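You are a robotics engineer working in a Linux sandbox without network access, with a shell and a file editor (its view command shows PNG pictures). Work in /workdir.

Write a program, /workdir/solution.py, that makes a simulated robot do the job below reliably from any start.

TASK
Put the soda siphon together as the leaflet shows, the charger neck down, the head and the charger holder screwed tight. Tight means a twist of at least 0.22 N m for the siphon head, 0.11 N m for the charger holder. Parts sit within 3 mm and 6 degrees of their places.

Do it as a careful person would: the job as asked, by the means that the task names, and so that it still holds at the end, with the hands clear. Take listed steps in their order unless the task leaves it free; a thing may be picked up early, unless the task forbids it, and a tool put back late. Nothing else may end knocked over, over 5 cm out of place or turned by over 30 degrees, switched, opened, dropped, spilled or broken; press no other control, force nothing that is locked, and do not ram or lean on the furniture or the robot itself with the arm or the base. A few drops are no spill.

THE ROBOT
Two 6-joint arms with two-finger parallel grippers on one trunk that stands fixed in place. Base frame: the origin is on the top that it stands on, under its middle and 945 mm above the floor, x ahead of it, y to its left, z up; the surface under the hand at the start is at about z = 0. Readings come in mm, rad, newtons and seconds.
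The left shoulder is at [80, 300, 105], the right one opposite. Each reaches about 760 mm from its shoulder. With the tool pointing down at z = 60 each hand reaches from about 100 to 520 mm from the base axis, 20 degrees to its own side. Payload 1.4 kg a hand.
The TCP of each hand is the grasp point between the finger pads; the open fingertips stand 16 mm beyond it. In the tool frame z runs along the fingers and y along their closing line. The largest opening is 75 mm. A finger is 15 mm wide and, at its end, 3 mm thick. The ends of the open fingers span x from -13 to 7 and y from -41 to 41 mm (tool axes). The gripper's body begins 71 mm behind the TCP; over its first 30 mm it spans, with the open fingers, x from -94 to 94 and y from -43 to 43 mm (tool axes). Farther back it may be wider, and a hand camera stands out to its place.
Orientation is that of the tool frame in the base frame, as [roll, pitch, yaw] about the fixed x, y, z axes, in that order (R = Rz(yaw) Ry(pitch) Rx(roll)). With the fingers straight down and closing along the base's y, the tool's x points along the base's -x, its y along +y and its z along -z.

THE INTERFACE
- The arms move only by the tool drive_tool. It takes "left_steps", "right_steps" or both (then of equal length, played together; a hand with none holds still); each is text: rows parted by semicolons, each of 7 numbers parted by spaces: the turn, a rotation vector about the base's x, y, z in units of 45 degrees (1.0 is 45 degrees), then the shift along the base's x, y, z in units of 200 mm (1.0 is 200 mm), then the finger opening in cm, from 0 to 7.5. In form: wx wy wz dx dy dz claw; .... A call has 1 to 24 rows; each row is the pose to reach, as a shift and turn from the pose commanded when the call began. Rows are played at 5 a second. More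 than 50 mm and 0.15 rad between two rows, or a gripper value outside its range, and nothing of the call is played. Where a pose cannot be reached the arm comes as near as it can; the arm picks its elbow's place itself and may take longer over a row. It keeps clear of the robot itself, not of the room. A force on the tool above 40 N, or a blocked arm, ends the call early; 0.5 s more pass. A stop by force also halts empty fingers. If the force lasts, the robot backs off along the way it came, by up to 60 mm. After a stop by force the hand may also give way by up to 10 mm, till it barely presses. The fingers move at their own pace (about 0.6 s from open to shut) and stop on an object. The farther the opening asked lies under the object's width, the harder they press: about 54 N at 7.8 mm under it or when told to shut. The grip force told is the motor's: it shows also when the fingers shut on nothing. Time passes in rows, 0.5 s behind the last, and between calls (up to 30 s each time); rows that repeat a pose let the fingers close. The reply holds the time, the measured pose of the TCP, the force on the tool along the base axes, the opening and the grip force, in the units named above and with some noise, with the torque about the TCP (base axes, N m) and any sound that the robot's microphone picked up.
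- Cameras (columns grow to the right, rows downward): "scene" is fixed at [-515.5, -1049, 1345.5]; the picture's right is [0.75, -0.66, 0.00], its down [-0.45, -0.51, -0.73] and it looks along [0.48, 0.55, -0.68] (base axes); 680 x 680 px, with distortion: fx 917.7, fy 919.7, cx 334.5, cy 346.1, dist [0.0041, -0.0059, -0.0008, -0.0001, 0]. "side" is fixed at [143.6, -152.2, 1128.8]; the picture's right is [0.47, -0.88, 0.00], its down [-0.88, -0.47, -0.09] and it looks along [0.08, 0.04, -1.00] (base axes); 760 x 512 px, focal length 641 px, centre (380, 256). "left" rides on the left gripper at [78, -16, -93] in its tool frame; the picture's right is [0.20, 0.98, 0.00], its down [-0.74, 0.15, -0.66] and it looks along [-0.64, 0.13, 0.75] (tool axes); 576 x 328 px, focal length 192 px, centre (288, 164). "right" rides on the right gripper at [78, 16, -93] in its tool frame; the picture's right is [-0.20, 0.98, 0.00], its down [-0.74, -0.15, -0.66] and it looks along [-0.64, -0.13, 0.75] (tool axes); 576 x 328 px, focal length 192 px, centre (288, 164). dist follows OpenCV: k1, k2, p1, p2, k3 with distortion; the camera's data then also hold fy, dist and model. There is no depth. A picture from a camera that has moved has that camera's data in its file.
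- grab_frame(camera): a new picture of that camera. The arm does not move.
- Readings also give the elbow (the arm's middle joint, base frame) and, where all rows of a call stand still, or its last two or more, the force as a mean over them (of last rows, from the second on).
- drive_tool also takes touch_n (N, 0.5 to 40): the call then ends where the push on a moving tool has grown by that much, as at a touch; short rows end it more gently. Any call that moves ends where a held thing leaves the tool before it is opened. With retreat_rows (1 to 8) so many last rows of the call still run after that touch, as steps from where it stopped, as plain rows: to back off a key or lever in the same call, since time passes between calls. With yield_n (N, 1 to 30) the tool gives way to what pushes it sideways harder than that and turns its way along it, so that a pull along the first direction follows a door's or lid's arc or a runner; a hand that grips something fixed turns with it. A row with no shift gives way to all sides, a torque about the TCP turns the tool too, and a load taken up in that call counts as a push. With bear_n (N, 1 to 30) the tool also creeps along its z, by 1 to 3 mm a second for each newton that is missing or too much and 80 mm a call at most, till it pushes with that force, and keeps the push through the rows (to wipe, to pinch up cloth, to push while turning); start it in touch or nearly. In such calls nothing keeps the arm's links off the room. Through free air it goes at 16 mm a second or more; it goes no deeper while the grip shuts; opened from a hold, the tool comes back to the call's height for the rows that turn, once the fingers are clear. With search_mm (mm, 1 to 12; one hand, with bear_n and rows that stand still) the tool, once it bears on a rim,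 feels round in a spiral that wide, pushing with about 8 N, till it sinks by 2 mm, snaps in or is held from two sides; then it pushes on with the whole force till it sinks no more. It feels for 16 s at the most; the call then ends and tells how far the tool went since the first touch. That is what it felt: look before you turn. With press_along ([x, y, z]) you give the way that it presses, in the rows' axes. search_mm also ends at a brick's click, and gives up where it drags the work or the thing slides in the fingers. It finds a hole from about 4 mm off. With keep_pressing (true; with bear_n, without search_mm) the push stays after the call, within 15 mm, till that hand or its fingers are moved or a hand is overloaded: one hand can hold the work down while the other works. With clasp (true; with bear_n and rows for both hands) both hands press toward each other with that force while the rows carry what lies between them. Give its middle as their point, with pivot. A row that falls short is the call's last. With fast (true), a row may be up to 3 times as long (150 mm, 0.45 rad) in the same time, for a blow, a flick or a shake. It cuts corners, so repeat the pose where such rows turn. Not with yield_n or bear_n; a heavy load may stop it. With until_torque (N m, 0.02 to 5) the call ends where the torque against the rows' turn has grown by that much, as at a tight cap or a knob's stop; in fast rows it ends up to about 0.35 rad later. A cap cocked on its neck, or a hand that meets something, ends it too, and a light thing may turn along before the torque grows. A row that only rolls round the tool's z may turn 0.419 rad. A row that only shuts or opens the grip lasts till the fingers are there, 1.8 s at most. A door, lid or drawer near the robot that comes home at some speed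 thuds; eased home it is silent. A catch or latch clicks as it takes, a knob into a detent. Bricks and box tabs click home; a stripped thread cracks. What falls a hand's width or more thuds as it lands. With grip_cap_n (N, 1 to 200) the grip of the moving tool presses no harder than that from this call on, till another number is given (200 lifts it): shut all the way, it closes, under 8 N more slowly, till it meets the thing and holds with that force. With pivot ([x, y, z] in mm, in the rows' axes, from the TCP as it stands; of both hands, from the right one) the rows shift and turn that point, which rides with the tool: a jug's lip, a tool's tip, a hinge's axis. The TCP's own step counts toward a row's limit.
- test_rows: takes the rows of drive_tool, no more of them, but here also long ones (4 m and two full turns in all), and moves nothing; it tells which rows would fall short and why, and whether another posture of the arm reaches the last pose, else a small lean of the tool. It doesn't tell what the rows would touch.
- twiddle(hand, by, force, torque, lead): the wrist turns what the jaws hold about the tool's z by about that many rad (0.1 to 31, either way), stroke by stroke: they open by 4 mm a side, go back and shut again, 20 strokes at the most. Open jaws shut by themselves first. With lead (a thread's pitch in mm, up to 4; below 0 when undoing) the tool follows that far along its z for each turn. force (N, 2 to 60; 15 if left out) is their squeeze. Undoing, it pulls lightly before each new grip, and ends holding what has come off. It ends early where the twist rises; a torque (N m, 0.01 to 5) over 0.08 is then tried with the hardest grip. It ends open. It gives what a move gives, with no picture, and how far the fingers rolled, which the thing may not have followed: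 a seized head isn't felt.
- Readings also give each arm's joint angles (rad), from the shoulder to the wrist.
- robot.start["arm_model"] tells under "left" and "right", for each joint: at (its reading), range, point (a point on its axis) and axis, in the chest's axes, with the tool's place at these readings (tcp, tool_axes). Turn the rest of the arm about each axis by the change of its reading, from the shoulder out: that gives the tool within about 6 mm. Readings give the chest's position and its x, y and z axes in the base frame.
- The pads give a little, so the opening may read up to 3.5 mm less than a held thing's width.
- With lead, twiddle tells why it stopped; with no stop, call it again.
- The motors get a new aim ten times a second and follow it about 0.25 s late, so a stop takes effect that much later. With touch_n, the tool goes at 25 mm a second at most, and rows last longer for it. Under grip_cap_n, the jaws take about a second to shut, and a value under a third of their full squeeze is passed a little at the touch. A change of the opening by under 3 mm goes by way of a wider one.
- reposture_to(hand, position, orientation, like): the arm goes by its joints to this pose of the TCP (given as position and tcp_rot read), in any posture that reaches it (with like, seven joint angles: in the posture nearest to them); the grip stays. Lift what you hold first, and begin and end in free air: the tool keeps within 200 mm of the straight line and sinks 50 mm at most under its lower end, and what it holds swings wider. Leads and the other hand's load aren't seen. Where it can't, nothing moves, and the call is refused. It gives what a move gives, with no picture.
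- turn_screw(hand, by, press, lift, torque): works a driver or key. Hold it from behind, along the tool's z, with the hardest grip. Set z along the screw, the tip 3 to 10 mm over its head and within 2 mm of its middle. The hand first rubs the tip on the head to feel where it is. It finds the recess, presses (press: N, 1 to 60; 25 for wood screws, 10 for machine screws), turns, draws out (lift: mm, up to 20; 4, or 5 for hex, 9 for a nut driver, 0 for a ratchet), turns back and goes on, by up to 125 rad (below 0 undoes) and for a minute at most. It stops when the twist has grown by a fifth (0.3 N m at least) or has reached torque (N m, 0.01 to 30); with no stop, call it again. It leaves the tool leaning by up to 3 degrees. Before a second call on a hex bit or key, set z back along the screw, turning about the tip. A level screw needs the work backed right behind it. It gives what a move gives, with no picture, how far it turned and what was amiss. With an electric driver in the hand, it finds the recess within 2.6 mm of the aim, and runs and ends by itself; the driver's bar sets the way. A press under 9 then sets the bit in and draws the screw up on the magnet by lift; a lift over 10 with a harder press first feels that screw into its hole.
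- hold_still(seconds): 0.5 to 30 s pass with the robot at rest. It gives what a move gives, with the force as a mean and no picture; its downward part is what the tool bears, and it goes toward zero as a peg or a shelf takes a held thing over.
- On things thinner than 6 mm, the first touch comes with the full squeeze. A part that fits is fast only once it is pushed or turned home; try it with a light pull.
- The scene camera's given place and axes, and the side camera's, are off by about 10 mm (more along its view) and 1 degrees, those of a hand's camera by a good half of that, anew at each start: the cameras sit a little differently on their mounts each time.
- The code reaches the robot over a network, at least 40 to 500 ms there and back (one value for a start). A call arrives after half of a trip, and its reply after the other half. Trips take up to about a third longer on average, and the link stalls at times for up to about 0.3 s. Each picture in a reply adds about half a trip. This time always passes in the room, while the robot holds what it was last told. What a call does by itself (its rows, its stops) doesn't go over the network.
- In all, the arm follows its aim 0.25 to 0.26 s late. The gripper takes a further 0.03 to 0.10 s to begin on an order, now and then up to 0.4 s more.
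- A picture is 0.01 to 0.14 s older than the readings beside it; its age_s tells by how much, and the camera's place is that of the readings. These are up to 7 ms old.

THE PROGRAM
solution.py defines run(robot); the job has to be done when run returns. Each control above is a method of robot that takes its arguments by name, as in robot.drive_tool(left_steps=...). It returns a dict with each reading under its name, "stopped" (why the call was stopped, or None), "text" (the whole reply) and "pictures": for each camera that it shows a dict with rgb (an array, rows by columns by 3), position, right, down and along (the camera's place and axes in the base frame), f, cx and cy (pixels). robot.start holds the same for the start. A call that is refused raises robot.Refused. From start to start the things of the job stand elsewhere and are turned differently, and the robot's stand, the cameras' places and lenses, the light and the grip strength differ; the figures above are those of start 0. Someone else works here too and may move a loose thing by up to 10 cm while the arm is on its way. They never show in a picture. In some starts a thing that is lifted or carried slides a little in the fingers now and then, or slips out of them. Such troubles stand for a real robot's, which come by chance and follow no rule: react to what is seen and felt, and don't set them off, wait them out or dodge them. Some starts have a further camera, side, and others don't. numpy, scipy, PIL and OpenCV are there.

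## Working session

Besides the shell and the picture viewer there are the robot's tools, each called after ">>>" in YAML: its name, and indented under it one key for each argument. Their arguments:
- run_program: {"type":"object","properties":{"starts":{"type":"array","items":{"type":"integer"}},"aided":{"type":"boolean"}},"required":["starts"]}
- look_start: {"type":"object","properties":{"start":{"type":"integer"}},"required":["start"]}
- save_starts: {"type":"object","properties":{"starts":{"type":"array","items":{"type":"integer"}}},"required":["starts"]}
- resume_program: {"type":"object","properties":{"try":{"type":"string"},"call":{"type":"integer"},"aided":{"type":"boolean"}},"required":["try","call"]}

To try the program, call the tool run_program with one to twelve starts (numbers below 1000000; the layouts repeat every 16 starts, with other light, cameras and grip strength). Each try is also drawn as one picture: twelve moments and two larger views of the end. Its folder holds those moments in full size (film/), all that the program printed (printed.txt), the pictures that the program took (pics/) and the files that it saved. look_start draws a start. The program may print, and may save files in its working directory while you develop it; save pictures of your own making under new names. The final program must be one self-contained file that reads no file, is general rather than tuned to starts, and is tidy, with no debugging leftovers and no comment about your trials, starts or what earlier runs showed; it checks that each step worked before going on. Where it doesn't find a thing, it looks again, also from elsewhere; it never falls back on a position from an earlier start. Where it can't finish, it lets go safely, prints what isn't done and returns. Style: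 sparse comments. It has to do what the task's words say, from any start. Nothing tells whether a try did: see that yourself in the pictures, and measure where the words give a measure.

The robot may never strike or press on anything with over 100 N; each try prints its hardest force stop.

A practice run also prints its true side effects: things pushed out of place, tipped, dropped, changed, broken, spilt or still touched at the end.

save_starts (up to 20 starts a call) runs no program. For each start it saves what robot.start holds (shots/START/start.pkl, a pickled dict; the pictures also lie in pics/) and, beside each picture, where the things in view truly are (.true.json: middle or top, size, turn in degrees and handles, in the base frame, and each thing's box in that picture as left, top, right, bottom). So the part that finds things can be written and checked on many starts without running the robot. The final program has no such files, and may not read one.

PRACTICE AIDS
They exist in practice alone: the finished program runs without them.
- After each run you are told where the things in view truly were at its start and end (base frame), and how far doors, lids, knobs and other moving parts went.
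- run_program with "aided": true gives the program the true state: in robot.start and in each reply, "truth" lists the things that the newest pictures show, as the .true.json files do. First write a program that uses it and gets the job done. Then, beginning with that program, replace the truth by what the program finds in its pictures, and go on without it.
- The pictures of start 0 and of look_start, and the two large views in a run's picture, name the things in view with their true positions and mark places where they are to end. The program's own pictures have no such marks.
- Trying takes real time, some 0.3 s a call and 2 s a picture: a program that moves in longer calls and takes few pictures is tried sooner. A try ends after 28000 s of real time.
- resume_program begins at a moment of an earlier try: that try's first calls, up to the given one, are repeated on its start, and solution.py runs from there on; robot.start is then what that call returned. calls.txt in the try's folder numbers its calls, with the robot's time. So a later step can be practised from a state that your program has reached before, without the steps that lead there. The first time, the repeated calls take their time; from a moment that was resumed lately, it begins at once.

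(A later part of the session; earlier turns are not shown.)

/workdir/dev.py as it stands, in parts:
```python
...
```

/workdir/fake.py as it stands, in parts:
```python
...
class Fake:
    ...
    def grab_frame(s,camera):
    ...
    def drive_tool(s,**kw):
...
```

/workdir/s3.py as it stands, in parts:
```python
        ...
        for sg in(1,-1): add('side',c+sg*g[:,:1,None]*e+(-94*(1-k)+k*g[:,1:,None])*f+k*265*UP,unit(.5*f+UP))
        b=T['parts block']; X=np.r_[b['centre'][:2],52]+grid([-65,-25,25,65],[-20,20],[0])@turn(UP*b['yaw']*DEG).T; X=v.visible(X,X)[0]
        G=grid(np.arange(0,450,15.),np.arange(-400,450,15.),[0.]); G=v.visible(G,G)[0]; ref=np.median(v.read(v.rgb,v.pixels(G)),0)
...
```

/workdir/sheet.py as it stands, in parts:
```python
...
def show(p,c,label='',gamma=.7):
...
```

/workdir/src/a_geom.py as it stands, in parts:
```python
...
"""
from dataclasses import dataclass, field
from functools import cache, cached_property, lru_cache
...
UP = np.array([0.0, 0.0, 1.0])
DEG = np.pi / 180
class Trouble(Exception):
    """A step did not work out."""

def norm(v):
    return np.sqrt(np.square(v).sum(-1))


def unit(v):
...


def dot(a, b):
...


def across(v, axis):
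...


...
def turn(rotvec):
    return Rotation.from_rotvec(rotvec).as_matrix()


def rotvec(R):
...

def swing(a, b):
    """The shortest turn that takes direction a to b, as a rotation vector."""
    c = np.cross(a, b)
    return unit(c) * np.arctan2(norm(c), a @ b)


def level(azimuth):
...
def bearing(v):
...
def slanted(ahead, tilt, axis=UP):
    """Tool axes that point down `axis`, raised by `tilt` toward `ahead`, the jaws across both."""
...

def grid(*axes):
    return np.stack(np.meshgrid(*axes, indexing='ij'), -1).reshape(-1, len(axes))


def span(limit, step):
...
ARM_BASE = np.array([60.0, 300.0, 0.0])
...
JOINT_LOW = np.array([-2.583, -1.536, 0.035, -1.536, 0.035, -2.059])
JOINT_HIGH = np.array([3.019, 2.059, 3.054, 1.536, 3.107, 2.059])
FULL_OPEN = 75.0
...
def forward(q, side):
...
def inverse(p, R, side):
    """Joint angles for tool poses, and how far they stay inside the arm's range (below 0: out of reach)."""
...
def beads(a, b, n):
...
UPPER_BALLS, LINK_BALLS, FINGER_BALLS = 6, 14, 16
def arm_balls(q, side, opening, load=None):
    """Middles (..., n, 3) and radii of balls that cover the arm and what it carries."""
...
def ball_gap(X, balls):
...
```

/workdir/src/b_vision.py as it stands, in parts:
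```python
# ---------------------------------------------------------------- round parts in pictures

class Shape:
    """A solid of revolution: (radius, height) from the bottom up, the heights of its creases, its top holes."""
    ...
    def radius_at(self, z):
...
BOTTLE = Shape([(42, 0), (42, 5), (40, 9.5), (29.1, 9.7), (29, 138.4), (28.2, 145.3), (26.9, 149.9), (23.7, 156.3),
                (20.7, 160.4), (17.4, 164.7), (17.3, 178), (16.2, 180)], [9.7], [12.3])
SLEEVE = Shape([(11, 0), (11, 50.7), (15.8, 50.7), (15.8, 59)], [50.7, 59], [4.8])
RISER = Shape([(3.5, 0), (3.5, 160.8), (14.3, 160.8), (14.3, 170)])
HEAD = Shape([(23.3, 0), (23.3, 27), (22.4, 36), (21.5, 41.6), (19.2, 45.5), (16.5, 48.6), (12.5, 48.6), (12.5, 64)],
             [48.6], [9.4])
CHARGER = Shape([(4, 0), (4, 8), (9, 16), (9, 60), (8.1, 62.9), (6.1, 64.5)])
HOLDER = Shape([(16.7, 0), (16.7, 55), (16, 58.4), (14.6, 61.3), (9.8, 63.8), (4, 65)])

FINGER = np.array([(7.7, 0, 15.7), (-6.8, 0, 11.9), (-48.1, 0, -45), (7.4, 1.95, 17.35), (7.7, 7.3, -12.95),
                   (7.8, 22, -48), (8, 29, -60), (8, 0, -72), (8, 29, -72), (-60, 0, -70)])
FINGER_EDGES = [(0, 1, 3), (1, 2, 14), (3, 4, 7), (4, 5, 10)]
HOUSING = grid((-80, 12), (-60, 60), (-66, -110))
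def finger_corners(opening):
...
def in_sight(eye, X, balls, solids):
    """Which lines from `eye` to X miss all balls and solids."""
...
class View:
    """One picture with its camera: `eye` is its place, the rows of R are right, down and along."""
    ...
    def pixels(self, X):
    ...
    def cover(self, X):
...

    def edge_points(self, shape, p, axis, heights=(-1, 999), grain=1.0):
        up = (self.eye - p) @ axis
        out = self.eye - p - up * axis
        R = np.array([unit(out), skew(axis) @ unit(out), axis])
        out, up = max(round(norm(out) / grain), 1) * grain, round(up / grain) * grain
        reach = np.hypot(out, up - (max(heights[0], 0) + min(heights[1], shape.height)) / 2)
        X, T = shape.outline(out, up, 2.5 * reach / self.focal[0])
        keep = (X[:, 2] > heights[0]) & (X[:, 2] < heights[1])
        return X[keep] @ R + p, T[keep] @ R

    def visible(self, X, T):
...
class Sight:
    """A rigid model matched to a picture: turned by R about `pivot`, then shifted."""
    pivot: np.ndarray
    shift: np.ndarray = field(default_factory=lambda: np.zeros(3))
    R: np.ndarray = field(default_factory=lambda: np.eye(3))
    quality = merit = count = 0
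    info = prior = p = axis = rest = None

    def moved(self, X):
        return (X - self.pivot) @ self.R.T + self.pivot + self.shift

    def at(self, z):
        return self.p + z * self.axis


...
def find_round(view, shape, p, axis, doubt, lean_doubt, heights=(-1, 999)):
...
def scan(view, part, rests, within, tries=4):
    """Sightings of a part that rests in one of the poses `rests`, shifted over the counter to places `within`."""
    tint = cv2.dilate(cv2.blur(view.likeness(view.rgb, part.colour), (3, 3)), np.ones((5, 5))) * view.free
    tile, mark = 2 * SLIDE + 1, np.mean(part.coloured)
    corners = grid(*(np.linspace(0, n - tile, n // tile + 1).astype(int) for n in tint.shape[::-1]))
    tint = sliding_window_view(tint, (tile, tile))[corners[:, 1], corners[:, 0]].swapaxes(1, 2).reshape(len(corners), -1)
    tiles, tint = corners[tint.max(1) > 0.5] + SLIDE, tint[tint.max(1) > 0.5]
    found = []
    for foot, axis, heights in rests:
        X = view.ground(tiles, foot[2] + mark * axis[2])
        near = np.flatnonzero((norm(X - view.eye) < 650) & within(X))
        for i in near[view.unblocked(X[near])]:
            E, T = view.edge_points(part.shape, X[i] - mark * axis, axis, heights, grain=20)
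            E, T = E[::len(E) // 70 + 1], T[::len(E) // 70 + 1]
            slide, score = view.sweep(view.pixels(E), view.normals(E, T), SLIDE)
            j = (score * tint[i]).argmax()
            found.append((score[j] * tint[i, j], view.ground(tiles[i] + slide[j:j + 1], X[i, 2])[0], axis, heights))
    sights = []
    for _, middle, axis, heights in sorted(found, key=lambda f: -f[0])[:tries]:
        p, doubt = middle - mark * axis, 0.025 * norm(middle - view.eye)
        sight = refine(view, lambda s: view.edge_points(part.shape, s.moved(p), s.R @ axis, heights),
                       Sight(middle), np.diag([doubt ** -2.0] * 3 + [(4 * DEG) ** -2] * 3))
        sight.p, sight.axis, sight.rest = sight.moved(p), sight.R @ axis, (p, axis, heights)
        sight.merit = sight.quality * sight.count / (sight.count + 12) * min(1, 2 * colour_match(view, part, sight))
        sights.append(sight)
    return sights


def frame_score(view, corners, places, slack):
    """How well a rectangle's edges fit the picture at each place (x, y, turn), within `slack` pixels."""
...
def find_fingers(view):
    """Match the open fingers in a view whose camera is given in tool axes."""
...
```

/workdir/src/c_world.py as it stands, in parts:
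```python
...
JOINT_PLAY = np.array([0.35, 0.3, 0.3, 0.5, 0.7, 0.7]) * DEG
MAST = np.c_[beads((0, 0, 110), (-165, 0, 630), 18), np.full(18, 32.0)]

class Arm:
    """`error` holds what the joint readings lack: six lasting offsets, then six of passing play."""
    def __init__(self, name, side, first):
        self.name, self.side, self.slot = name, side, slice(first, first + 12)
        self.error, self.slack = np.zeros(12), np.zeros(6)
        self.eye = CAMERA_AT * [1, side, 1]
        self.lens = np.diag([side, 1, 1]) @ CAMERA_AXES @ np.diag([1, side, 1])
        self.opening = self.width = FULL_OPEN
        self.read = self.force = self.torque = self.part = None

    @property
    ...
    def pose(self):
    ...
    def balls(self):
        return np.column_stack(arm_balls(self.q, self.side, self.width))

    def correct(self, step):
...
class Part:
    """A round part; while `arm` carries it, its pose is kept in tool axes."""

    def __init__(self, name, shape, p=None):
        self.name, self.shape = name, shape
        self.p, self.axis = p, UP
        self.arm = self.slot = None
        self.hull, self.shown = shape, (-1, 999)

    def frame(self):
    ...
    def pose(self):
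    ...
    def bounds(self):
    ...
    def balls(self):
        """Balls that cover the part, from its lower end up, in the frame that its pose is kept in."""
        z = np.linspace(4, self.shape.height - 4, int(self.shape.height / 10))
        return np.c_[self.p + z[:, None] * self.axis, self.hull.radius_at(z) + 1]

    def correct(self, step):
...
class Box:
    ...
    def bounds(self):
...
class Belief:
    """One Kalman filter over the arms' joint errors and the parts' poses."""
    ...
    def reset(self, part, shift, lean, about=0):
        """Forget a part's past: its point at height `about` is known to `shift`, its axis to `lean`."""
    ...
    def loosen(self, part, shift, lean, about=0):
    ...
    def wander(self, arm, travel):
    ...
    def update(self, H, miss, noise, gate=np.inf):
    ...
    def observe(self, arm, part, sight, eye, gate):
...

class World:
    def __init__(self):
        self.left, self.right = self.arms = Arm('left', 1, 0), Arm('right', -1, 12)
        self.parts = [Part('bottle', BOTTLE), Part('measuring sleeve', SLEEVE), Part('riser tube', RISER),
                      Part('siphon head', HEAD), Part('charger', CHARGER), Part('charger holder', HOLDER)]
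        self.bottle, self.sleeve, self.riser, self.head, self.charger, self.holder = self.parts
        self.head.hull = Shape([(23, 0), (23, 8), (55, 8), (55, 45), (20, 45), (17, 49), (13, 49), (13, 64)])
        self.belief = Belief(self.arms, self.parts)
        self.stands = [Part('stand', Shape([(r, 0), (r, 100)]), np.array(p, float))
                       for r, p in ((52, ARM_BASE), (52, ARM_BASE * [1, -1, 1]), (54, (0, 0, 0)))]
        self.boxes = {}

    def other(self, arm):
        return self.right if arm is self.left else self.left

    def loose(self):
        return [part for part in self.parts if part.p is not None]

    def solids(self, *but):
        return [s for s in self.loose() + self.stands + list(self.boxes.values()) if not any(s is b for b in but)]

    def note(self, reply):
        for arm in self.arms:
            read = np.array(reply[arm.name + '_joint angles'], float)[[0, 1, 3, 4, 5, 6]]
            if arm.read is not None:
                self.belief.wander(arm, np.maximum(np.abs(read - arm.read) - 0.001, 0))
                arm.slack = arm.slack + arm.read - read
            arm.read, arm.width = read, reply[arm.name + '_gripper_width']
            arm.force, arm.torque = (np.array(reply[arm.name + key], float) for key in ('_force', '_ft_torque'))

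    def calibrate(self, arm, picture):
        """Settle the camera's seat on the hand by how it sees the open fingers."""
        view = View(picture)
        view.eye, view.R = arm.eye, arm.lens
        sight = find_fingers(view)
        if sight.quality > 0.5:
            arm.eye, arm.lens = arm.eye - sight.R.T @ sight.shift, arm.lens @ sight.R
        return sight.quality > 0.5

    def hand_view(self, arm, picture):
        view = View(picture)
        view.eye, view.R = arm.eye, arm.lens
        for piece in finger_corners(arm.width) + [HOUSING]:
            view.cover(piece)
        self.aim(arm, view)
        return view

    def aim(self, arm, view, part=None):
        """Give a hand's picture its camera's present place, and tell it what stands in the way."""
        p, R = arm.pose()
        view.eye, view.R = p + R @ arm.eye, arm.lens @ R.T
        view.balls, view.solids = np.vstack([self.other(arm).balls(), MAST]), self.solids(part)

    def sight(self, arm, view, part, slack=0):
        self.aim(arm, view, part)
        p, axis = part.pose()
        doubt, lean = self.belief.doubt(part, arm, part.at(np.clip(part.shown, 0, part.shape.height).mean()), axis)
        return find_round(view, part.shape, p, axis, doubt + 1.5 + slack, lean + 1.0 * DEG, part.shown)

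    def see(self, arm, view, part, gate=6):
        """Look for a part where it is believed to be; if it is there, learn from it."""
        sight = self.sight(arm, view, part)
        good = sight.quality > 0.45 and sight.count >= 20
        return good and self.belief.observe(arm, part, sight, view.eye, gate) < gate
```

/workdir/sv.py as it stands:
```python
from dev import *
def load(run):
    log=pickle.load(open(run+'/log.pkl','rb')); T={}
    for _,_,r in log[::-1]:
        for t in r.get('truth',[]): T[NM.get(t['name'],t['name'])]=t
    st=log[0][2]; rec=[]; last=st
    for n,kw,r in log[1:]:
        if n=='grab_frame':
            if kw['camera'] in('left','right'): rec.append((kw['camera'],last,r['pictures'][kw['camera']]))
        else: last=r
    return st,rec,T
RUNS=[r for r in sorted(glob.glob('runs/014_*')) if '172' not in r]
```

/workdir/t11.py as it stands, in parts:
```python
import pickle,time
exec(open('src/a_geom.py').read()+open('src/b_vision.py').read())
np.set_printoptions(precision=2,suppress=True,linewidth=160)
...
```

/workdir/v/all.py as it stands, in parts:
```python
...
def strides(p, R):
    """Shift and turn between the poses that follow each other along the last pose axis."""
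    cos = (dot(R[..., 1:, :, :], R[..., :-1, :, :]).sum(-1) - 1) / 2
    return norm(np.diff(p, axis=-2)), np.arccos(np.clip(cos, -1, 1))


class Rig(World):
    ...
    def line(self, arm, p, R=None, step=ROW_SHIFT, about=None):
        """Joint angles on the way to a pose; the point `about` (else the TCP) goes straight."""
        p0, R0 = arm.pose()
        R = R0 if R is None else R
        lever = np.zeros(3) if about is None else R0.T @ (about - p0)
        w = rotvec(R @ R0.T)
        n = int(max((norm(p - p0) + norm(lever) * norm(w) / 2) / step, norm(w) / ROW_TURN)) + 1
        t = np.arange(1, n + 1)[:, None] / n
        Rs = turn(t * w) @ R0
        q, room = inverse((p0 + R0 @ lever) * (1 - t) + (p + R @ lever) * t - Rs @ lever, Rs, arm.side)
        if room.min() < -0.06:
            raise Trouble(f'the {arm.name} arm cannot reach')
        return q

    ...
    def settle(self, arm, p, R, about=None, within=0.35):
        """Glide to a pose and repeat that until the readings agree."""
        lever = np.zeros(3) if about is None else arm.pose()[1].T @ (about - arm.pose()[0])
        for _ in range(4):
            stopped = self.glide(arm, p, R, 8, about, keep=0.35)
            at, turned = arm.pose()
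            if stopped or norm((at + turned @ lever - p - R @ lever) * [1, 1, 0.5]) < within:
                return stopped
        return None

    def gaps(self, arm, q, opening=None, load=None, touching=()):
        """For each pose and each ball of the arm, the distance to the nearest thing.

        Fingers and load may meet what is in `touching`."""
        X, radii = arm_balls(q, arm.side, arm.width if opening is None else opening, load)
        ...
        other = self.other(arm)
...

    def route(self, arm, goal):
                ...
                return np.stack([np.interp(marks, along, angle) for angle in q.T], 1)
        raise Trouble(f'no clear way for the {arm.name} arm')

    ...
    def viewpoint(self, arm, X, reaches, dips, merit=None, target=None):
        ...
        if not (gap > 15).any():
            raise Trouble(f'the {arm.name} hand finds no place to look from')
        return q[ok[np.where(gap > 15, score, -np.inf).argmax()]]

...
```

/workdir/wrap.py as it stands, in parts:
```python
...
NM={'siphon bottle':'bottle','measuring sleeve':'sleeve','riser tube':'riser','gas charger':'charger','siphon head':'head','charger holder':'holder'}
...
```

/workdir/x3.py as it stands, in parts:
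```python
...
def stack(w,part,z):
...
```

```bash
cd /workdir && cp -r src v/src_old1 && python3 - <<'E'
import re
def sub(f,a,b):
    s=open(f).read(); assert s.count(a)==1,(f,a,s.count(a)); open(f,'w').write(s.replace(a,b))
g='src/a_geom.py'
sub(g,"from dataclasses import","from contextlib import contextmanager, suppress\nfrom dataclasses import")
sub(g,'''def norm(v):''','''@contextmanager
def suppose(thing, **changes):
    """Let a thing's attributes be other than they are, for planning."""
    kept = {name: getattr(thing, name) for name in changes}
    vars(thing).update(changes)
    try:
        yield
    finally:
        vars(thing).update(kept)


def norm(v):''')
sub(g,"    return Rotation.from_rotvec(rotvec).as_matrix()","    return Rotation.from_rotvec(np.reshape(rotvec, (-1, 3))).as_matrix().reshape(np.shape(rotvec) + (3,))")
sub(g,"np.arctan2(norm(c), a @ b)","np.arctan2(norm(c), dot(a, b))[..., None]")
sub(g,'''def grid(*axes):''','''def basis(axis, side):
    side = unit(across(np.asarray(side, float), axis))
    return np.stack([axis, side, np.cross(axis, side)], -1)


def grid(*axes):''')
c='src/c_world.py'
sub(c,'''        self.read = self.force = self.torque = self.part = None
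''','''        self.read = self.torque = self.white = self.part = self.grip = self.way_out = None
        self.calibrated = False
''')
sub(c,'''        return np.column_stack(arm_balls(self.q, self.side, self.width))
''','''        X, radii = arm_balls(self.q, self.side, self.width)
        return np.c_[X.reshape(-1, 3), np.resize(radii, X.size // 3)]

    def reaching(self, p, R):
        return inverse(p, R, self.side)[0]

    def supposed_at(self, q):
        return suppose(self, read=q - (self.q - self.read))
''')
sub(c,'''    def __init__(self, name, shape, p=None):
        self.name, self.shape = name, shape
        self.p, self.axis = p, UP
        self.arm = self.slot = None
        self.hull, self.shown = shape, (-1, 999)
''','''    def __init__(self, name, shape, colour=None, coloured=None, p=None):
        self.name, self.shape, self.hull = name, shape, shape
        self.colour, self.coloured, self.shown = colour, coloured, WHOLE
        self.p, self.axis = p, UP
        self.arm = self.slot = None
        self.lost = False
''')
sub(c,'''        z = np.linspace(4, self.shape.height - 4, int(self.shape.height / 10))
        return np.c_[self.p + z[:, None] * self.axis, self.hull.radius_at(z) + 1]
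''','''        ring, balls = level(np.arange(8) * np.pi / 4) @ (turn(swing(UP, self.axis))).T, []
        for z in np.linspace(4, self.hull.height - 4, int(self.hull.height / 13)):
            radius = self.hull.radius_at(z) + 1
            size = min(radius, z + 10, 31)
            middles = self.p + z * self.axis + (ring * (radius - size) if radius - size > 5 else np.zeros((1, 3)))
            balls.append(np.c_[middles, np.full(len(middles), size)])
        return np.vstack(balls)
''')
s=open(c).read(); i=s.index('class World:')
s=s[:i]+'''class World:
    def __init__(self):
        self.left, self.right = self.arms = Arm('left', 1, 0), Arm('right', -1, 12)
        self.bottle, self.sleeve, self.riser, self.head, self.charger, self.holder = self.parts = (
            Part('bottle', BOTTLE, ((-0.45, 0, 0.02), (0.45, 0.08, 0.08)), (25, 130)),
            Part('measuring sleeve', SLEEVE, ((0, -0.02, -0.02), (0.5, 0.08, 0.08)), (8, 48)),
            Part('riser tube', RISER, ((-0.6, -0.5, -0.5), (0.6, 0.22, 0.18)), (162, 169)),
            Part('siphon head', HEAD, ((-1.25, 0, -0.03), (0.5, 0.1, 0.1)), (6, 36)),
            Part('charger', CHARGER, ((-0.7, 0.22, 0.7), (0.6, 0.13, 0.22)), (26, 58)),
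            Part('charger holder', HOLDER, ((-0.8, 0.95, 0.03), (0.6, 0.3, 0.15)), (10, 54)))
        self.head.hull = HEAD_WITH_LEVER
        self.belief = Belief(self.arms, self.parts)
        self.stands = [Part('stand', Shape([(r, 0), (r, 100)]), p=np.array(p, float))
                       for r, p in ((52, ARM_BASE), (52, ARM_BASE * [1, -1, 1]), (54, (0, 0, 0)))]
        self.boxes, self.readings = {}, None

    def other(self, arm):
        return self.right if arm is self.left else self.left

    def solids(self, *but):
        known = [part for part in self.parts if part.p is not None]
        return [s for s in known + self.stands + list(self.boxes.values()) if not any(s is b for b in but)]

    def note(self, reply):
        self.readings = {name: value for name, value in reply.items() if name != 'pictures'}
        for arm in self.arms:
            read = np.array(reply[arm.name + '_joint angles'], float)[[0, 1, 3, 4, 5, 6]]
            if arm.read is not None:
                self.belief.wander(arm, np.maximum(np.abs(read - arm.read) - 0.001, 0))
                arm.slack = arm.slack + arm.read - read
            arm.read, arm.width = read, reply[arm.name + '_gripper_width']
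            arm.torque = np.array(reply[arm.name + '_ft_torque'], float)

    def hand_view(self, arm, picture):
        """A hand's picture. The camera's seat on the hand is settled by how it sees the open fingers."""
        view = View(picture)
        view.eye, view.R = arm.eye, arm.lens
        if not arm.calibrated and arm.width > FULL_OPEN - 1:
            sight = find_fingers(view)
            if sight.quality > 0.5:
                arm.eye, arm.lens, arm.calibrated = arm.eye - sight.R.T @ sight.shift, arm.lens @ sight.R, True
            view = View(picture)
            view.eye, view.R = arm.eye, arm.lens
        for piece in finger_corners(arm.width) + [HOUSING]:
            view.cover(piece)
        self.aim(arm, view)
        return view

    def aim(self, arm, view, part=None):
        """Give a hand's picture its camera's present place, and tell it what stands in the way."""
        p, R = arm.pose()
        view.eye, view.R, view.white = p + R @ arm.eye, arm.lens @ R.T, arm.white
        view.balls = np.vstack([self.other(arm).balls(), arm.balls()[:2 * UPPER_BALLS], MAST])
        view.solids = self.solids(part)

    def sight(self, arm, view, part):
        self.aim(arm, view, part)
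        p, axis = part.pose()
        doubt, lean = self.belief.doubt(part, arm, part.at(np.clip(part.shown, 0, part.shape.height).mean()), axis)
        return find_round(view, part.shape, p, axis, doubt + 1.5, lean + 1.0 * DEG, part.shown)

    def see(self, arm, view, part, quality=0.45):
        """Look for a part where it is believed to be; if it is there, learn from it."""
        sight = self.sight(arm, view, part)
        good = sight.quality > quality and sight.count >= 20
        return good and self.belief.observe(arm, part, sight, view.eye, GATE) < GATE

    def unsettle(self, part, shift, lean):
        """Allow that a part has slid between the jaws, or else over the counter."""
        if part.arm:
            self.belief.loosen(part, shift * np.array([1, 0.1, 1]), lean * np.array([0.1, 1, 0.1]), -part.p @ part.axis)
        else:
            self.belief.loosen(part, shift * np.array([1, 1, 0.1]), lean * np.array([0.1, 0.1, 1]), part.shape.height / 2)

    def follow(self, arm, view, part):
        """Like `see`, but the part may have slid a little."""
        if self.see(arm, view, part):
            return True
        kept = self.belief.P.copy()
        self.unsettle(part, 6, 8 * DEG)
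        seen = self.see(arm, view, part, 0.55)
        if not seen:
            self.belief.P = kept
        return seen


'''
s=s.replace("MAST = np.c_","GATE = 6\nMAST = np.c_")
open(c,'w').write(s)
b='src/b_vision.py'
s=open(b).read(); s=s.replace("heights=(-1, 999)","heights=WHOLE")
s=s.replace("\nFINGER = np.array(","HEAD_WITH_LEVER = Shape([(23, 0), (23, 8), (55, 8), (55, 45), (20, 45), (17, 49), (13, 49), (13, 64)])\nWHOLE = (-1, 999)\n\nFINGER = np.array(",1)
open(b,'w').write(s)
E
sed -n 72,90p src/b_vision.py
cat > src/d_motion.py <<'E'
# ---------------------------------------------------------------- moving about

ROW_SHIFT, ROW_TURN, MOST_ROWS = 36.0, 0.12, 24
CEILING = 205.0


def strides(p, R):
    """Shift and turn between the poses that follow each other along the last pose axis."""
    cos = (dot(R[..., 1:, :, :], R[..., :-1, :, :]).sum(-1) - 1) / 2
    return norm(np.diff(p, axis=-2)), np.arccos(np.clip(cos, -1, 1))


class Rig(World):
    def __init__(self, robot):
        super().__init__()
        self.robot, self.random = robot, np.random.default_rng(0)
        self.note(robot.start)

    def picture(self, arm):
        return self.robot.grab_frame(camera=arm.name)['pictures'][arm.name]

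    def look(self, arm, *parts):
        """Take a picture by hand and tell, for each part asked, whether it is seen about where it should be."""
        view = self.hand_view(arm, self.picture(arm))
        return [self.follow(arm, view, part) for part in parts]

    def drive(self, arm, path, openings, **options):
        p0, R0 = forward(arm.read + arm.slack, arm.side)
        p, R = forward(path, arm.side)
        table = np.c_[rotvec(R @ R0.T) / (45 * DEG), (p - p0) / 200, openings / 10]
        steps = '; '.join(' '.join(f'{x:.5f}' for x in row) for row in table)
        try:
            reply = self.robot.drive_tool(**{arm.name + '_steps': steps}, **options)
        except self.robot.Refused as refusal:
            raise Trouble(f'a move of the {arm.name} arm was refused: {refusal}') from None
        self.note(reply)
        arm.slack = np.zeros(6) if reply['stopped'] else path[-1] - arm.read
        for hand in self.arms:
            if hand.part and hand.opening == 0 and hand.width < hand.grip.width - 7:
                part = self.detach(hand)
                part.lost = True
                raise Trouble(f'the {part.name} slipped out of the {hand.name} hand')
        if reply['stopped']:
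            raise Trouble(reply['stopped'])

    def play(self, arm, path, keep=0.8, openings=None, **options):
        """Drive through joint angles. The arm rests short of its command; all but `keep` of that is made up later."""
        path = np.asarray(path) - (arm.q - arm.read)
        openings = np.full(len(path), arm.opening) if openings is None else np.array(openings, float)
        arm.opening = openings[-1]
        for rows in np.array_split(np.arange(len(path)), -(-len(path) // MOST_ROWS)):
            self.drive(arm, path[rows], openings[rows], **options)
        if keep < 1:
            arm.slack = keep * np.clip(arm.slack, -DEG, DEG)

    def line(self, arm, p, R=None, step=ROW_SHIFT, about=None):
        """Joint angles on the way to a pose; the point `about` (else the TCP) goes straight."""
        p0, R0 = arm.pose()
        R = R0 if R is None else R
        lever = np.zeros(3) if about is None else R0.T @ (about - p0)
        w = rotvec(R @ R0.T)
        n = int(max((norm(p - p0) + norm(lever) * norm(w) / 2) / step, norm(w) / ROW_TURN)) + 1
        t = np.arange(1, n + 1)[:, None] / n
        Rs = turn(t * w) @ R0
        q, room = inverse((p0 + R0 @ lever) * (1 - t) + (p + R @ lever) * t - Rs @ lever, Rs, arm.side)
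        if room.min() < -0.08:
            raise Trouble(f'the {arm.name} arm cannot reach')
        return q

    def glide(self, arm, p, R=None, step=ROW_SHIFT, about=None, **options):
        self.play(arm, self.line(arm, p, R, step, about), **options)

    def nudge(self, arm, shift, **options):
        self.glide(arm, arm.pose()[0] + shift, **options)

    def jaws(self, arm, opening, **options):
        self.play(arm, [arm.q + arm.slack] * 2, 1, [opening] * 2, **options)

    def settle(self, arm, p, R, about=None, within=0.35):
        """Glide to a pose and repeat that until the readings agree."""
        lever = np.zeros(3) if about is None else arm.pose()[1].T @ (about - arm.pose()[0])
        for _ in range(4):
            self.glide(arm, p, R, 8, about, keep=0.35)
            at, turned = arm.pose()
            about = at + turned @ lever
            if norm((about - p - R @ lever) * [1, 1, 0.3]) < within:
                break

    def attach(self, arm, part):
        """The jaws have shut on a part and so centred it."""
        p, R = arm.pose()
        z = -arm.grip.p @ arm.grip.axis
        held, part.axis = R.T @ (part.at(z) - p) * [1, 0, 1], unit(R.T @ part.axis * [1, 0, 1])
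        part.p, part.arm, arm.part = held - z * part.axis, arm, part
        self.belief.reset(part, np.array([1.5, 0.5, 1.5]), np.array([1, 2, 1]) * DEG, z)

    def detach(self, arm):
        part = arm.part
        part.p, part.axis = part.pose()
        part.arm = arm.part = None
        self.belief.reset(part, 4, 3 * DEG, part.shape.height / 2)
        return part

    def gaps(self, arm, q, opening=None, load=None, touching=()):
        """For each pose and each ball of the arm, the distance to the nearest thing.

        The hand may meet what is in `touching`, and its fingers may then come down to the counter."""
        X, radii = arm_balls(q, arm.side, arm.width if opening is None else opening, load)
        floor = X[..., 2] + 10
        if touching:
            floor[..., -FINGER_BALLS:] += 12
        gap = np.minimum(ball_gap(X, np.vstack([self.other(arm).balls(), MAST])), floor)
        gap = np.minimum(gap, np.minimum(670 - X[..., 0], 720 - np.abs(X[..., 1])))
        for solid in self.solids(arm.part):
            middle, size = solid.bounds()
            near = norm(X - middle) - radii < size + 70
            near[..., :UPPER_BALLS] &= solid is not self.stands[arm is self.right]
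            near[..., LINK_BALLS:] &= not any(solid is t for t in touching)
            gap[near] = np.minimum(gap[near], solid.gap(X[near], hull=True))
        own = norm(X[..., LINK_BALLS:, None, :] - X[..., None, :UPPER_BALLS:2, :]).min(-1) - 46
        gap[..., LINK_BALLS:] = np.minimum(gap[..., LINK_BALLS:], own)
        return gap - radii

    def route(self, arm, goal):
        """Joint angles of a short way that keeps well clear: above loose things, but with the bottle upright and low."""
        load, start, heavy = arm.part.balls() if arm.part else None, arm.q, arm.part is self.bottle
        ends, end_gaps = arm_balls(np.array([start, goal]), arm.side, arm.width, load)[0], self.gaps(
            arm, np.array([start, goal]), load=load)

        def through(vias, n):
            stops = np.concatenate([[[start]] * len(vias), vias, [[goal]] * len(vias)], 1)
            legs = np.linspace(stops[:, :-1], stops[:, 1:], n, endpoint=False, axis=2).reshape(len(vias), -1, 6)
            q = np.concatenate([legs, stops[:, -1:]], 1)
            p, R = forward(q, arm.side)
            if heavy:
                R = turn(swing(R @ arm.part.axis, UP)) @ R
            exact, room = inverse(p, R, arm.side)
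            return exact if heavy else q, p, R, room

        def spare(q, wanted):
            """The gap beyond the wanted one, of which less is asked near a tight start or goal."""
            away = norm(arm_balls(q, arm.side, arm.width, load)[0][..., None, :, :] - ends)
            need = np.minimum(wanted, (end_gaps - 3 + wanted / 80 * away).min(-2))
            return (self.gaps(arm, q, load=load) - need).min(-1)

        def cost(vias):
            q, p, R, room = through(vias, 7)
            shift, swung = strides(p, R)
            lowest = p[..., 2] + (-20 if load is None else np.minimum(R[..., 2, :] @ arm.part.p, -20))
            price = 1 + (np.abs(lowest - 35) if heavy else np.maximum(CEILING - lowest, 0)) / 40
            price += 50 * (room < 0.02) + 1000 * np.maximum(-room, 0) + (np.minimum(spare(q, 40), 0) / -9) ** 3
            return ((shift + 120 * swung) * (price[:, 1:] + price[:, :-1])).sum(1)

        size = min(np.abs(goal - start).max(), 0.5)
        for attempt in range(5):
            best = beads(start, goal, 4)[1:3]
            for spread in np.geomspace(0.5 * size + 0.2 * attempt, 0.08 * size + 0.01, 5 + 4 * attempt):
                noise = spread * self.random.normal(size=(32, 1, 6)) + spread * self.random.normal(size=(32, 2, 6)) / 2
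                vias = np.clip(best + noise * (np.arange(32) > 0)[:, None, None], JOINT_LOW, JOINT_HIGH)
                best = vias[cost(vias).argmin()]
            q, p, R, room = (x[0] for x in through(best[None], 60))
            if spare(q, 14).min() >= 0 and room.min() > min(0, room[0], room[-1]) - 0.03:
                shift, swung = strides(p, R)
                pace = np.maximum(shift / ROW_SHIFT, swung / ROW_TURN) * (2 if heavy else 1)
                along = np.r_[0, np.cumsum(pace)]
                marks = np.linspace(0, along[-1], int(along[-1]) + 2)[1:]
                return np.stack([np.interp(marks, along, angle) for angle in q.T], 1)
        raise Trouble(f'no clear way for the {arm.name} arm')

    def travel(self, arm, goal, opening=None):
        if opening is not None:
            arm.opening = opening
        if np.abs(goal - arm.q).max() > 3 * DEG or abs(arm.opening - arm.width) > 3 and not arm.part:
            with suppose(arm, width=max(arm.width, arm.opening)):
                path = self.route(arm, goal)
            self.play(arm, path)

    def viewpoint(self, arm, X, reaches, dips, merit, target=None):
        """Joint angles from which the hand's camera has X in plain view; `merit` rates the line of sight."""
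        azimuth, reach, dip, off = grid(span(np.pi, 10 * DEG), reaches, np.array(dips) * DEG, [0, 12 * DEG, 24 * DEG]).T
        ray = level(azimuth) * np.cos(dip)[:, None] - UP * np.sin(dip)[:, None]
        eye, R = X - ray * reach[:, None], slanted(level(azimuth), 49 * DEG - dip + off)
        q, room = inverse(eye - R @ arm.eye, R, arm.side)
        ok = np.flatnonzero(room > 0.06)
        gap = self.gaps(arm, q[ok], FULL_OPEN).min(-1)
        ok, gap = ok[gap > 15], gap[gap > 15]
        if not len(ok):
            raise Trouble(f'the {arm.name} hand finds no place to look from')
        blockers = np.vstack([self.other(arm).balls(), MAST]), self.solids(target)
        seen = sum(in_sight(eye[ok], X + dz * UP + 0 * eye[ok], *blockers) for dz in (-12, 0, 12))
        score = seen - (np.maximum(45 - gap, 0) / 20) ** 2 - reach[ok] / 100 - 0.1 * norm(q[ok] - arm.q) - off[ok]
        return q[ok[(score + 2 * np.minimum(room[ok], 0.2) + merit(ray[ok])).argmax()]]

    def rise(self, arm):
        p, R = arm.pose()
        self.glide(arm, np.r_[p[:2], max(p[2], 215)], slanted(unit(across(-R[:, 0], UP)), 25 * DEG))

    def withdraw(self, arm):
        """Open the jaws and take the fingers away from what they are round."""
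        if arm.way_out is not None:
            for _ in range(2):
                if arm.opening < arm.grip.opening or arm.width < arm.grip.opening - 5:
                    with suppress(Trouble):
                        self.jaws(arm, arm.grip.opening)
            way_out, arm.way_out = arm.way_out, None
            self.nudge(arm, arm.pose()[1] @ way_out, step=18)

    def parked(self, arm):
        return arm.reaching(np.array([280.0, 330 * arm.side, 300]), slanted(level(0.0), 45 * DEG))

    def park(self, *arms):
        for arm in arms:
            self.withdraw(arm)
        for arm in arms:
            self.travel(arm, self.parked(arm), FULL_OPEN)


E
cat > src/e_search.py <<'E'
# ---------------------------------------------------------------- finding things

TOUR = np.array([[5, -15, 94, 82, 116, 87], [38, -7, 86, 79, 88, -6], [70, -1, 82, 80, 70, 59],
                 [77, -6, 87, 81, 96, -86], [84, -3, 100, 76, 139, -109], [30, -39, 120, 82, 120, -110]]) * DEG
COUNTER = grid(np.arange(0, 450, 15.0), np.arange(-400, 450, 15.0), [0.0])
BLOCK_HALF, HOLE_PITCH = np.array([75.0, 30, 26]), 50
BLOCK_TOP = np.array([(1, 1, 2), (-1, 1, 2), (-1, -1, 2), (1, -1, 2)]) * BLOCK_HALF
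BOARD = np.array([(-95.0, 210, 1), (-95, -210, 1), (53, -210, 267), (53, 210, 267)])


def on_counter(X):
    return (X[:, 0] > -70) & (X[:, 0] < 620) & (np.abs(X[:, 1]) < 650)


@dataclass
class Shot:
    arm: Arm
    readings: dict
    picture: dict
    sights: dict


class Finder(Rig):
    def rests(self, part, fallen):
        """The poses that a part may rest in over the origin: foot, axis and the heights that show."""
        sunk = {self.riser: 6, self.charger: 36}.get(part)
        rests = [(sunk * UP, UP, (2 * BLOCK_HALF[2] + 1 - sunk, 999)) if sunk else (0 * UP, UP, WHOLE)]
        if fallen:
            azimuths = np.linspace(0, 2 * np.pi, int(min(part.shape.height / 2.4, 60)), endpoint=False)
            rests += [(*part.shape.lying(a), WHOLE) for a in azimuths]
            if part is self.sleeve:
                rests.append((part.shape.height * UP, -UP, WHOLE))
            if part is self.charger:
                rests += [(rests[0][0], unit(UP + 0.35 * ahead), rests[0][2]) for ahead in level(np.arange(8) * np.pi / 4)]
        return rests

    def shoot(self, arm, parts, fallen, within=on_counter):
        shot = Shot(arm, self.readings, self.picture(arm), {})
        view = self.hand_view(arm, shot.picture)
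        bare = view.visible(COUNTER, COUNTER)[0]
        if len(bare) > 100 or len(bare) and arm.white is None:
            arm.white = view.white = np.median(view.read(view.rgb, view.pixels(bare)), 0)
        for part in parts:
            shot.sights[part] = [] if view.white is None else scan(view, part, self.rests(part, fallen), within)
        return shot

    def tour(self, parts, fallen):
        """Let both hands look over the whole counter."""
        shots = []
        for arm in self.arms:
            for q in TOUR[self.gaps(arm, TOUR).min(-1) > 15]:
                self.travel(arm, q)
                shots.append(self.shoot(arm, parts, fallen))
            self.park(arm)
        return shots

    def replay(self, shots):
        now = self.readings
        for i, shot in enumerate(shots):
            self.note(shot.readings)
            yield i, shot.arm, self.hand_view(shot.arm, shot.picture)
        self.note(now)

    def agree(self, shots, part):
        """Put a part where its sightings agree best; returns the numbers of the shots that bear that out."""
        found = [(i, s) for i, shot in enumerate(shots) for s in shot.sights[part] if s.merit > 0.3]
        if not found:
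            return []
        number, merit, reach, foot, axis = map(np.array, zip(*((i, s.merit, s.reach, *s.rest[:2]) for i, s in found)))
        middle = foot + axis * np.mean(part.coloured)
        apart = norm(middle[:, None] - middle) / (0.13 * np.hypot(reach[:, None], reach))
        weight = np.exp(-apart ** 2 - (norm(axis[:, None] - axis) / 0.4) ** 2) * (merit - 0.3)
        support = np.array([(weight * (number == i)).max(1) for i in range(len(shots))]).T
        best = support.sum(1).argmax()
        if support[best].sum() < 0.3:
            return []
        weight = weight[best] / reach ** 2
        part.p, part.axis, part.shown = found[weight.argmax()][1].rest
        part.p = part.p + across(weight @ middle / weight.sum() - part.at(np.mean(part.coloured)), UP)
        self.rest(part, 20)
        return np.flatnonzero(support[best] > 0.03)

    def rest(self, part, doubt):
        """A part has come to rest on the counter or in the block, within `doubt` of where it is believed to be."""
        lying, lever = abs(part.axis[2]) < 0.5, part is self.head
        lean = 8 if lying and lever else 4 if part.shown != WHOLE else 1.5 if lying or part is self.sleeve else 0.3
        shift = np.array([doubt, doubt, 3 if lying and lever else 0.5])
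        self.belief.reset(part, shift, np.array([lean, lean, 10]) * DEG, np.mean(part.coloured) * lying)

    def find(self, shots, parts):
        """Find parts in shots, and measure them anew in the shots that show them; returns those still missing."""
        showing = {part: self.agree(shots, part) for part in parts}
        seen = set()
        for i, arm, view in self.replay(shots):
            seen |= {part for part in parts if i in showing[part] and self.see(arm, view, part)}
        for part in parts:
            part.lost = part not in seen
            if part.lost:
                part.p = None
        return [part for part in parts if part.lost]

    def fit_frame(self, shots, corners, places, steps):
        """The place (x, y, turn) of a rectangle: the best of those given, then of others round it."""
        for slack in (3, 1):
            score = sum(frame_score(view, corners, places, slack) for _, _, view in self.replay(shots))
            best = places[score.argmax()]
            places = best + grid(*(span(1.5 * step, step / 4) for step in steps))
        return best

    def find_block(self, shots, part):
        x, y, offset, yaw = grid([-5, 0, 5], [-5, 0, 5], [0, HOLE_PITCH], span(np.pi, 4 * DEG)).T
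        places = np.c_[part.p[:2] + np.c_[x, y] + offset[:, None] * level(yaw)[:, :2], yaw]
        x, y, yaw = self.fit_frame(shots, BLOCK_TOP, places, (4, 4, 3 * DEG))
        self.boxes['block'] = Box(np.array([x, y, BLOCK_HALF[2]]), turn(yaw * UP), BLOCK_HALF)

    def find_leaflet(self, shots):
        places = grid(np.arange(380, 700, 16.0), span(500, 16), span(28 * DEG, 4 * DEG))
        x, y, yaw = self.fit_frame(shots, BOARD, places, (16, 16, 4 * DEG))
        R = turn(yaw * UP) @ basis(unit(BOARD[3] - BOARD[0]), [0, -1, 0])
        front = np.array([x, y, 0]) + turn(yaw * UP) @ BOARD.mean(0)
        self.boxes['leaflet'] = Box(front + 40 * R[:, 2], R, np.array([157.0, 218, 46]))

    def survey(self):
        for arm in self.arms:
            if arm.name in self.robot.start['pictures']:
                self.hand_view(arm, self.robot.start['pictures'][arm.name])
            self.rise(arm)
        for arm in self.arms:
            self.travel(arm, TOUR[0], FULL_OPEN)
        shots = self.tour(self.parts, False)
        self.find(shots, self.parts)
        self.find_leaflet(shots)
        for part in (self.riser, self.charger):
            if not part.lost:
                return self.find_block(shots, part)

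    def locate(self, part):
        """Look for a lost part: first round where it last was, then everywhere."""
        last = None if part.p is None else across(part.at(part.shape.height / 2), UP)
        part.p, shots, rays = None, [], np.zeros((1, 3))
        if last is not None and part is not self.bottle:
            for arm in sorted(self.arms, key=lambda a: -a.side * last[1]):
                for _ in range(2):
                    with suppress(Trouble):
                        self.travel(arm, self.viewpoint(arm, last + 20 * UP, [290, 340], [50, 62, 74],
                                                        lambda ray: 2 * norm(ray[:, None] - rays).min(1)))
                        shots.append(self.shoot(arm, [part], True, lambda X: norm(X - last) < 280))
                        rays = np.vstack([rays, unit(last - arm.pose()[0])])
                self.park(arm)
                if not self.find(shots, [part]):
                    break
        if part.lost:
            shots += self.tour([part], True)
            if self.find(shots, [part]):
                raise Trouble(f'the {part.name} is nowhere to be seen')
        if part.shown != WHOLE and ('block' not in self.boxes or self.boxes['block'].gap(part.at(8)) > -8):
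            self.find_block(shots, part)


E
python3 - <<'E'
def sub(f,a,b):
    s=open(f).read(); assert s.count(a)==1,(f,a,s.count(a)); open(f,'w').write(s.replace(a,b))
b='/workdir/src/b_vision.py'
sub(b,"    quality = merit = count = 0","    quality = merit = count = reach = 0")
sub(b,"        sights.append(sight)\n    return sights","        sight.reach = norm(middle - view.eye)\n        sights.append(sight)\n    return sights")
E
cat > s7.py <<'E'
from sv import *
class Stub:
    def __init__(s,st): s.start=st
for run in RUNS[int(sys.argv[1])::2]:
    st,rec,T=load(run); t0=time.time(); w=Finder(Stub(st))
    for a in w.arms: w.hand_view(a,st['pictures'][a.name])
    shots=[]
    for cam,r,pic in rec:
        w.note(r); w.picture=lambda a:pic; shots.append(w.shoot(getattr(w,cam),w.parts,False))
    t1=time.time(); miss=w.find(shots,w.parts); t2=time.time(); w.find_leaflet(shots); t3=time.time(); w.find_block(shots,w.riser); t4=time.time()
    out=[f"{k[:3]} {norm((getattr(w,k).at(getattr(w,k).shape.height/2)-T[k]['centre'])[:2]):.0f}" if getattr(w,k).p is not None else k+' LOST' for k in NM.values()]
    B,L=w.boxes['block'],w.boxes['leaflet']; tb,tl=T['parts block'],T['leaflet']
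    Lc=L.middle-40*L.R[:,2]; yaw=bearing(L.R[:,0]); Lc=Lc+21*level(yaw)
    print(run[-3:],*out,'block',(B.middle-tb['centre'])[:2].round(),round((bearing(B.R[:,0])/DEG-tb['yaw']+90)%180-90),'leaf',(Lc-tl['centre'])[:2].round(),round(yaw/DEG-90-tl['yaw']),L.R[:,2].round(1),np.diff([t0,t1,t2,t3,t4]).round(1))
E
export OMP_NUM_THREADS=1; (timeout 500 python3 s7.py 0 & sleep 1; timeout 500 python3 s7.py 1; wait)
```

```text
        seen = (np.hypot(ray[..., 0], ray[..., 1]) > self.radius_at(ray[..., 2]) - 0.3).all(1)
        return X[seen], T[seen]


BOTTLE = Shape([(42, 0), (42, 5), (40, 9.5), (29.1, 9.7), (29, 138.4), (28.2, 145.3), (26.9, 149.9), (23.7, 156.3),
                (20.7, 160.4), (17.4, 164.7), (17.3, 178), (16.2, 180)], [9.7], [12.3])
SLEEVE = Shape([(11, 0), (11, 50.7), (15.8, 50.7), (15.8, 59)], [50.7, 59], [4.8])
RISER = Shape([(3.5, 0), (3.5, 160.8), (14.3, 160.8), (14.3, 170)])
HEAD = Shape([(23.3, 0), (23.3, 27), (22.4, 36), (21.5, 41.6), (19.2, 45.5), (16.5, 48.6), (12.5, 48.6), (12.5, 64)],
             [48.6], [9.4])
CHARGER = Shape([(4, 0), (4, 8), (9, 16), (9, 60), (8.1, 62.9), (6.1, 64.5)])
HOLDER = Shape([(16.7, 0), (16.7, 55), (16, 58.4), (14.6, 61.3), (9.8, 63.8), (4, 65)])
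HEAD_WITH_LEVER = Shape([(23, 0), (23, 8), (55, 8), (55, 45), (20, 45), (17, 49), (13, 49), (13, 64)])
WHOLE = (-1, 999)

FINGER = np.array([(7.7, 0, 15.7), (-6.8, 0, 11.9), (-48.1, 0, -45), (7.4, 1.95, 17.35), (7.7, 7.3, -12.95),
                   (7.8, 22, -48), (8, 29, -60), (8, 0, -72), (8, 29, -72), (-60, 0, -70)])
FINGER_EDGES = [(0, 1, 3), (1, 2, 14), (3, 4, 7), (4, 5, 10)]
HOUSING = grid((-80, 12), (-60, 60), (-66, -110))
161 bot 16 sle 11 ris 20 cha 18 hea 12 hol 10 block [14.  9.] -1 leaf [ 8. -2.] -2 [ 0.9 -0.  -0.5] [16.7  5.3  8.4  3.7]
163 bot 5 sle 5 ris 8 cha 7 hea 4 hol 1 block [-6.  3.] 0 leaf [1. 6.] 0 [ 0.9  0.1 -0.5] [18.4  6.   7.8  3.4]
165 bot 5 sle 0 ris 6 cha 7 hea 4 hol 10 block [ 3. -3.] -1 leaf [ -2. -17.] -1 [ 0.9  0.2 -0.5] [15.9  5.6  9.   4.2]
167 bot 3 sle 5 ris 7 cha 7 hea 4 hol 2 block [1. 7.] -1 leaf [3. 6.] 0 [ 0.9  0.  -0.5] [18.6  5.   9.4  3.7]
170 bot 15 sle 10 ris 14 cha 14 hea 14 hol 14 block [13. 10.] 0 leaf [16.  6.] 0 [ 0.9 -0.  -0.5] [16.8  5.7  7.9  3.6]
160 bot 13 sle 11 ris 8 cha 10 hea 8 hol 12 block [-8.  0.] 0 leaf [-10. -10.] -1 [ 0.9 -0.  -0.5] [15.2  5.8  8.4  3.3]
162 bot 1 sle 6 ris 3 cha 2 hea 6 hol 5 block [0. 2.] 2 leaf [6. 4.] -1 [ 0.9  0.  -0.5] [14.3  5.2  8.1  3.4]
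164 bot 2 sle 3 ris 5 cha 4 hea 5 hol 3 block [1. 1.] 0 leaf [ 2. -1.] 0 [ 0.9  0.  -0.5] [14.5  4.7  8.5  3.7]
166 bot 9 sle 10 ris 10 cha 26 hea 12 hol 11 block [-7.  8.] -2 leaf [-7. -2.] -1 [ 0.9  0.  -0.5] [20.3  6.7  8.8  3.7]
168 bot 9 sle 4 ris 6 cha 7 hea 12 hol 9 block [6. 3.] 1 leaf [5. 0.] 1 [ 0.9  0.  -0.5] [17.4  4.7  7.2  3.5]
171 bot 19 sle 23 ris 26 cha 25 hea 3 hol 16 block [22. -5.] -2 leaf [ 11. -15.] -3 [ 0.9 -0.  -0.5] [13.   3.7  6.6  3.1]
```

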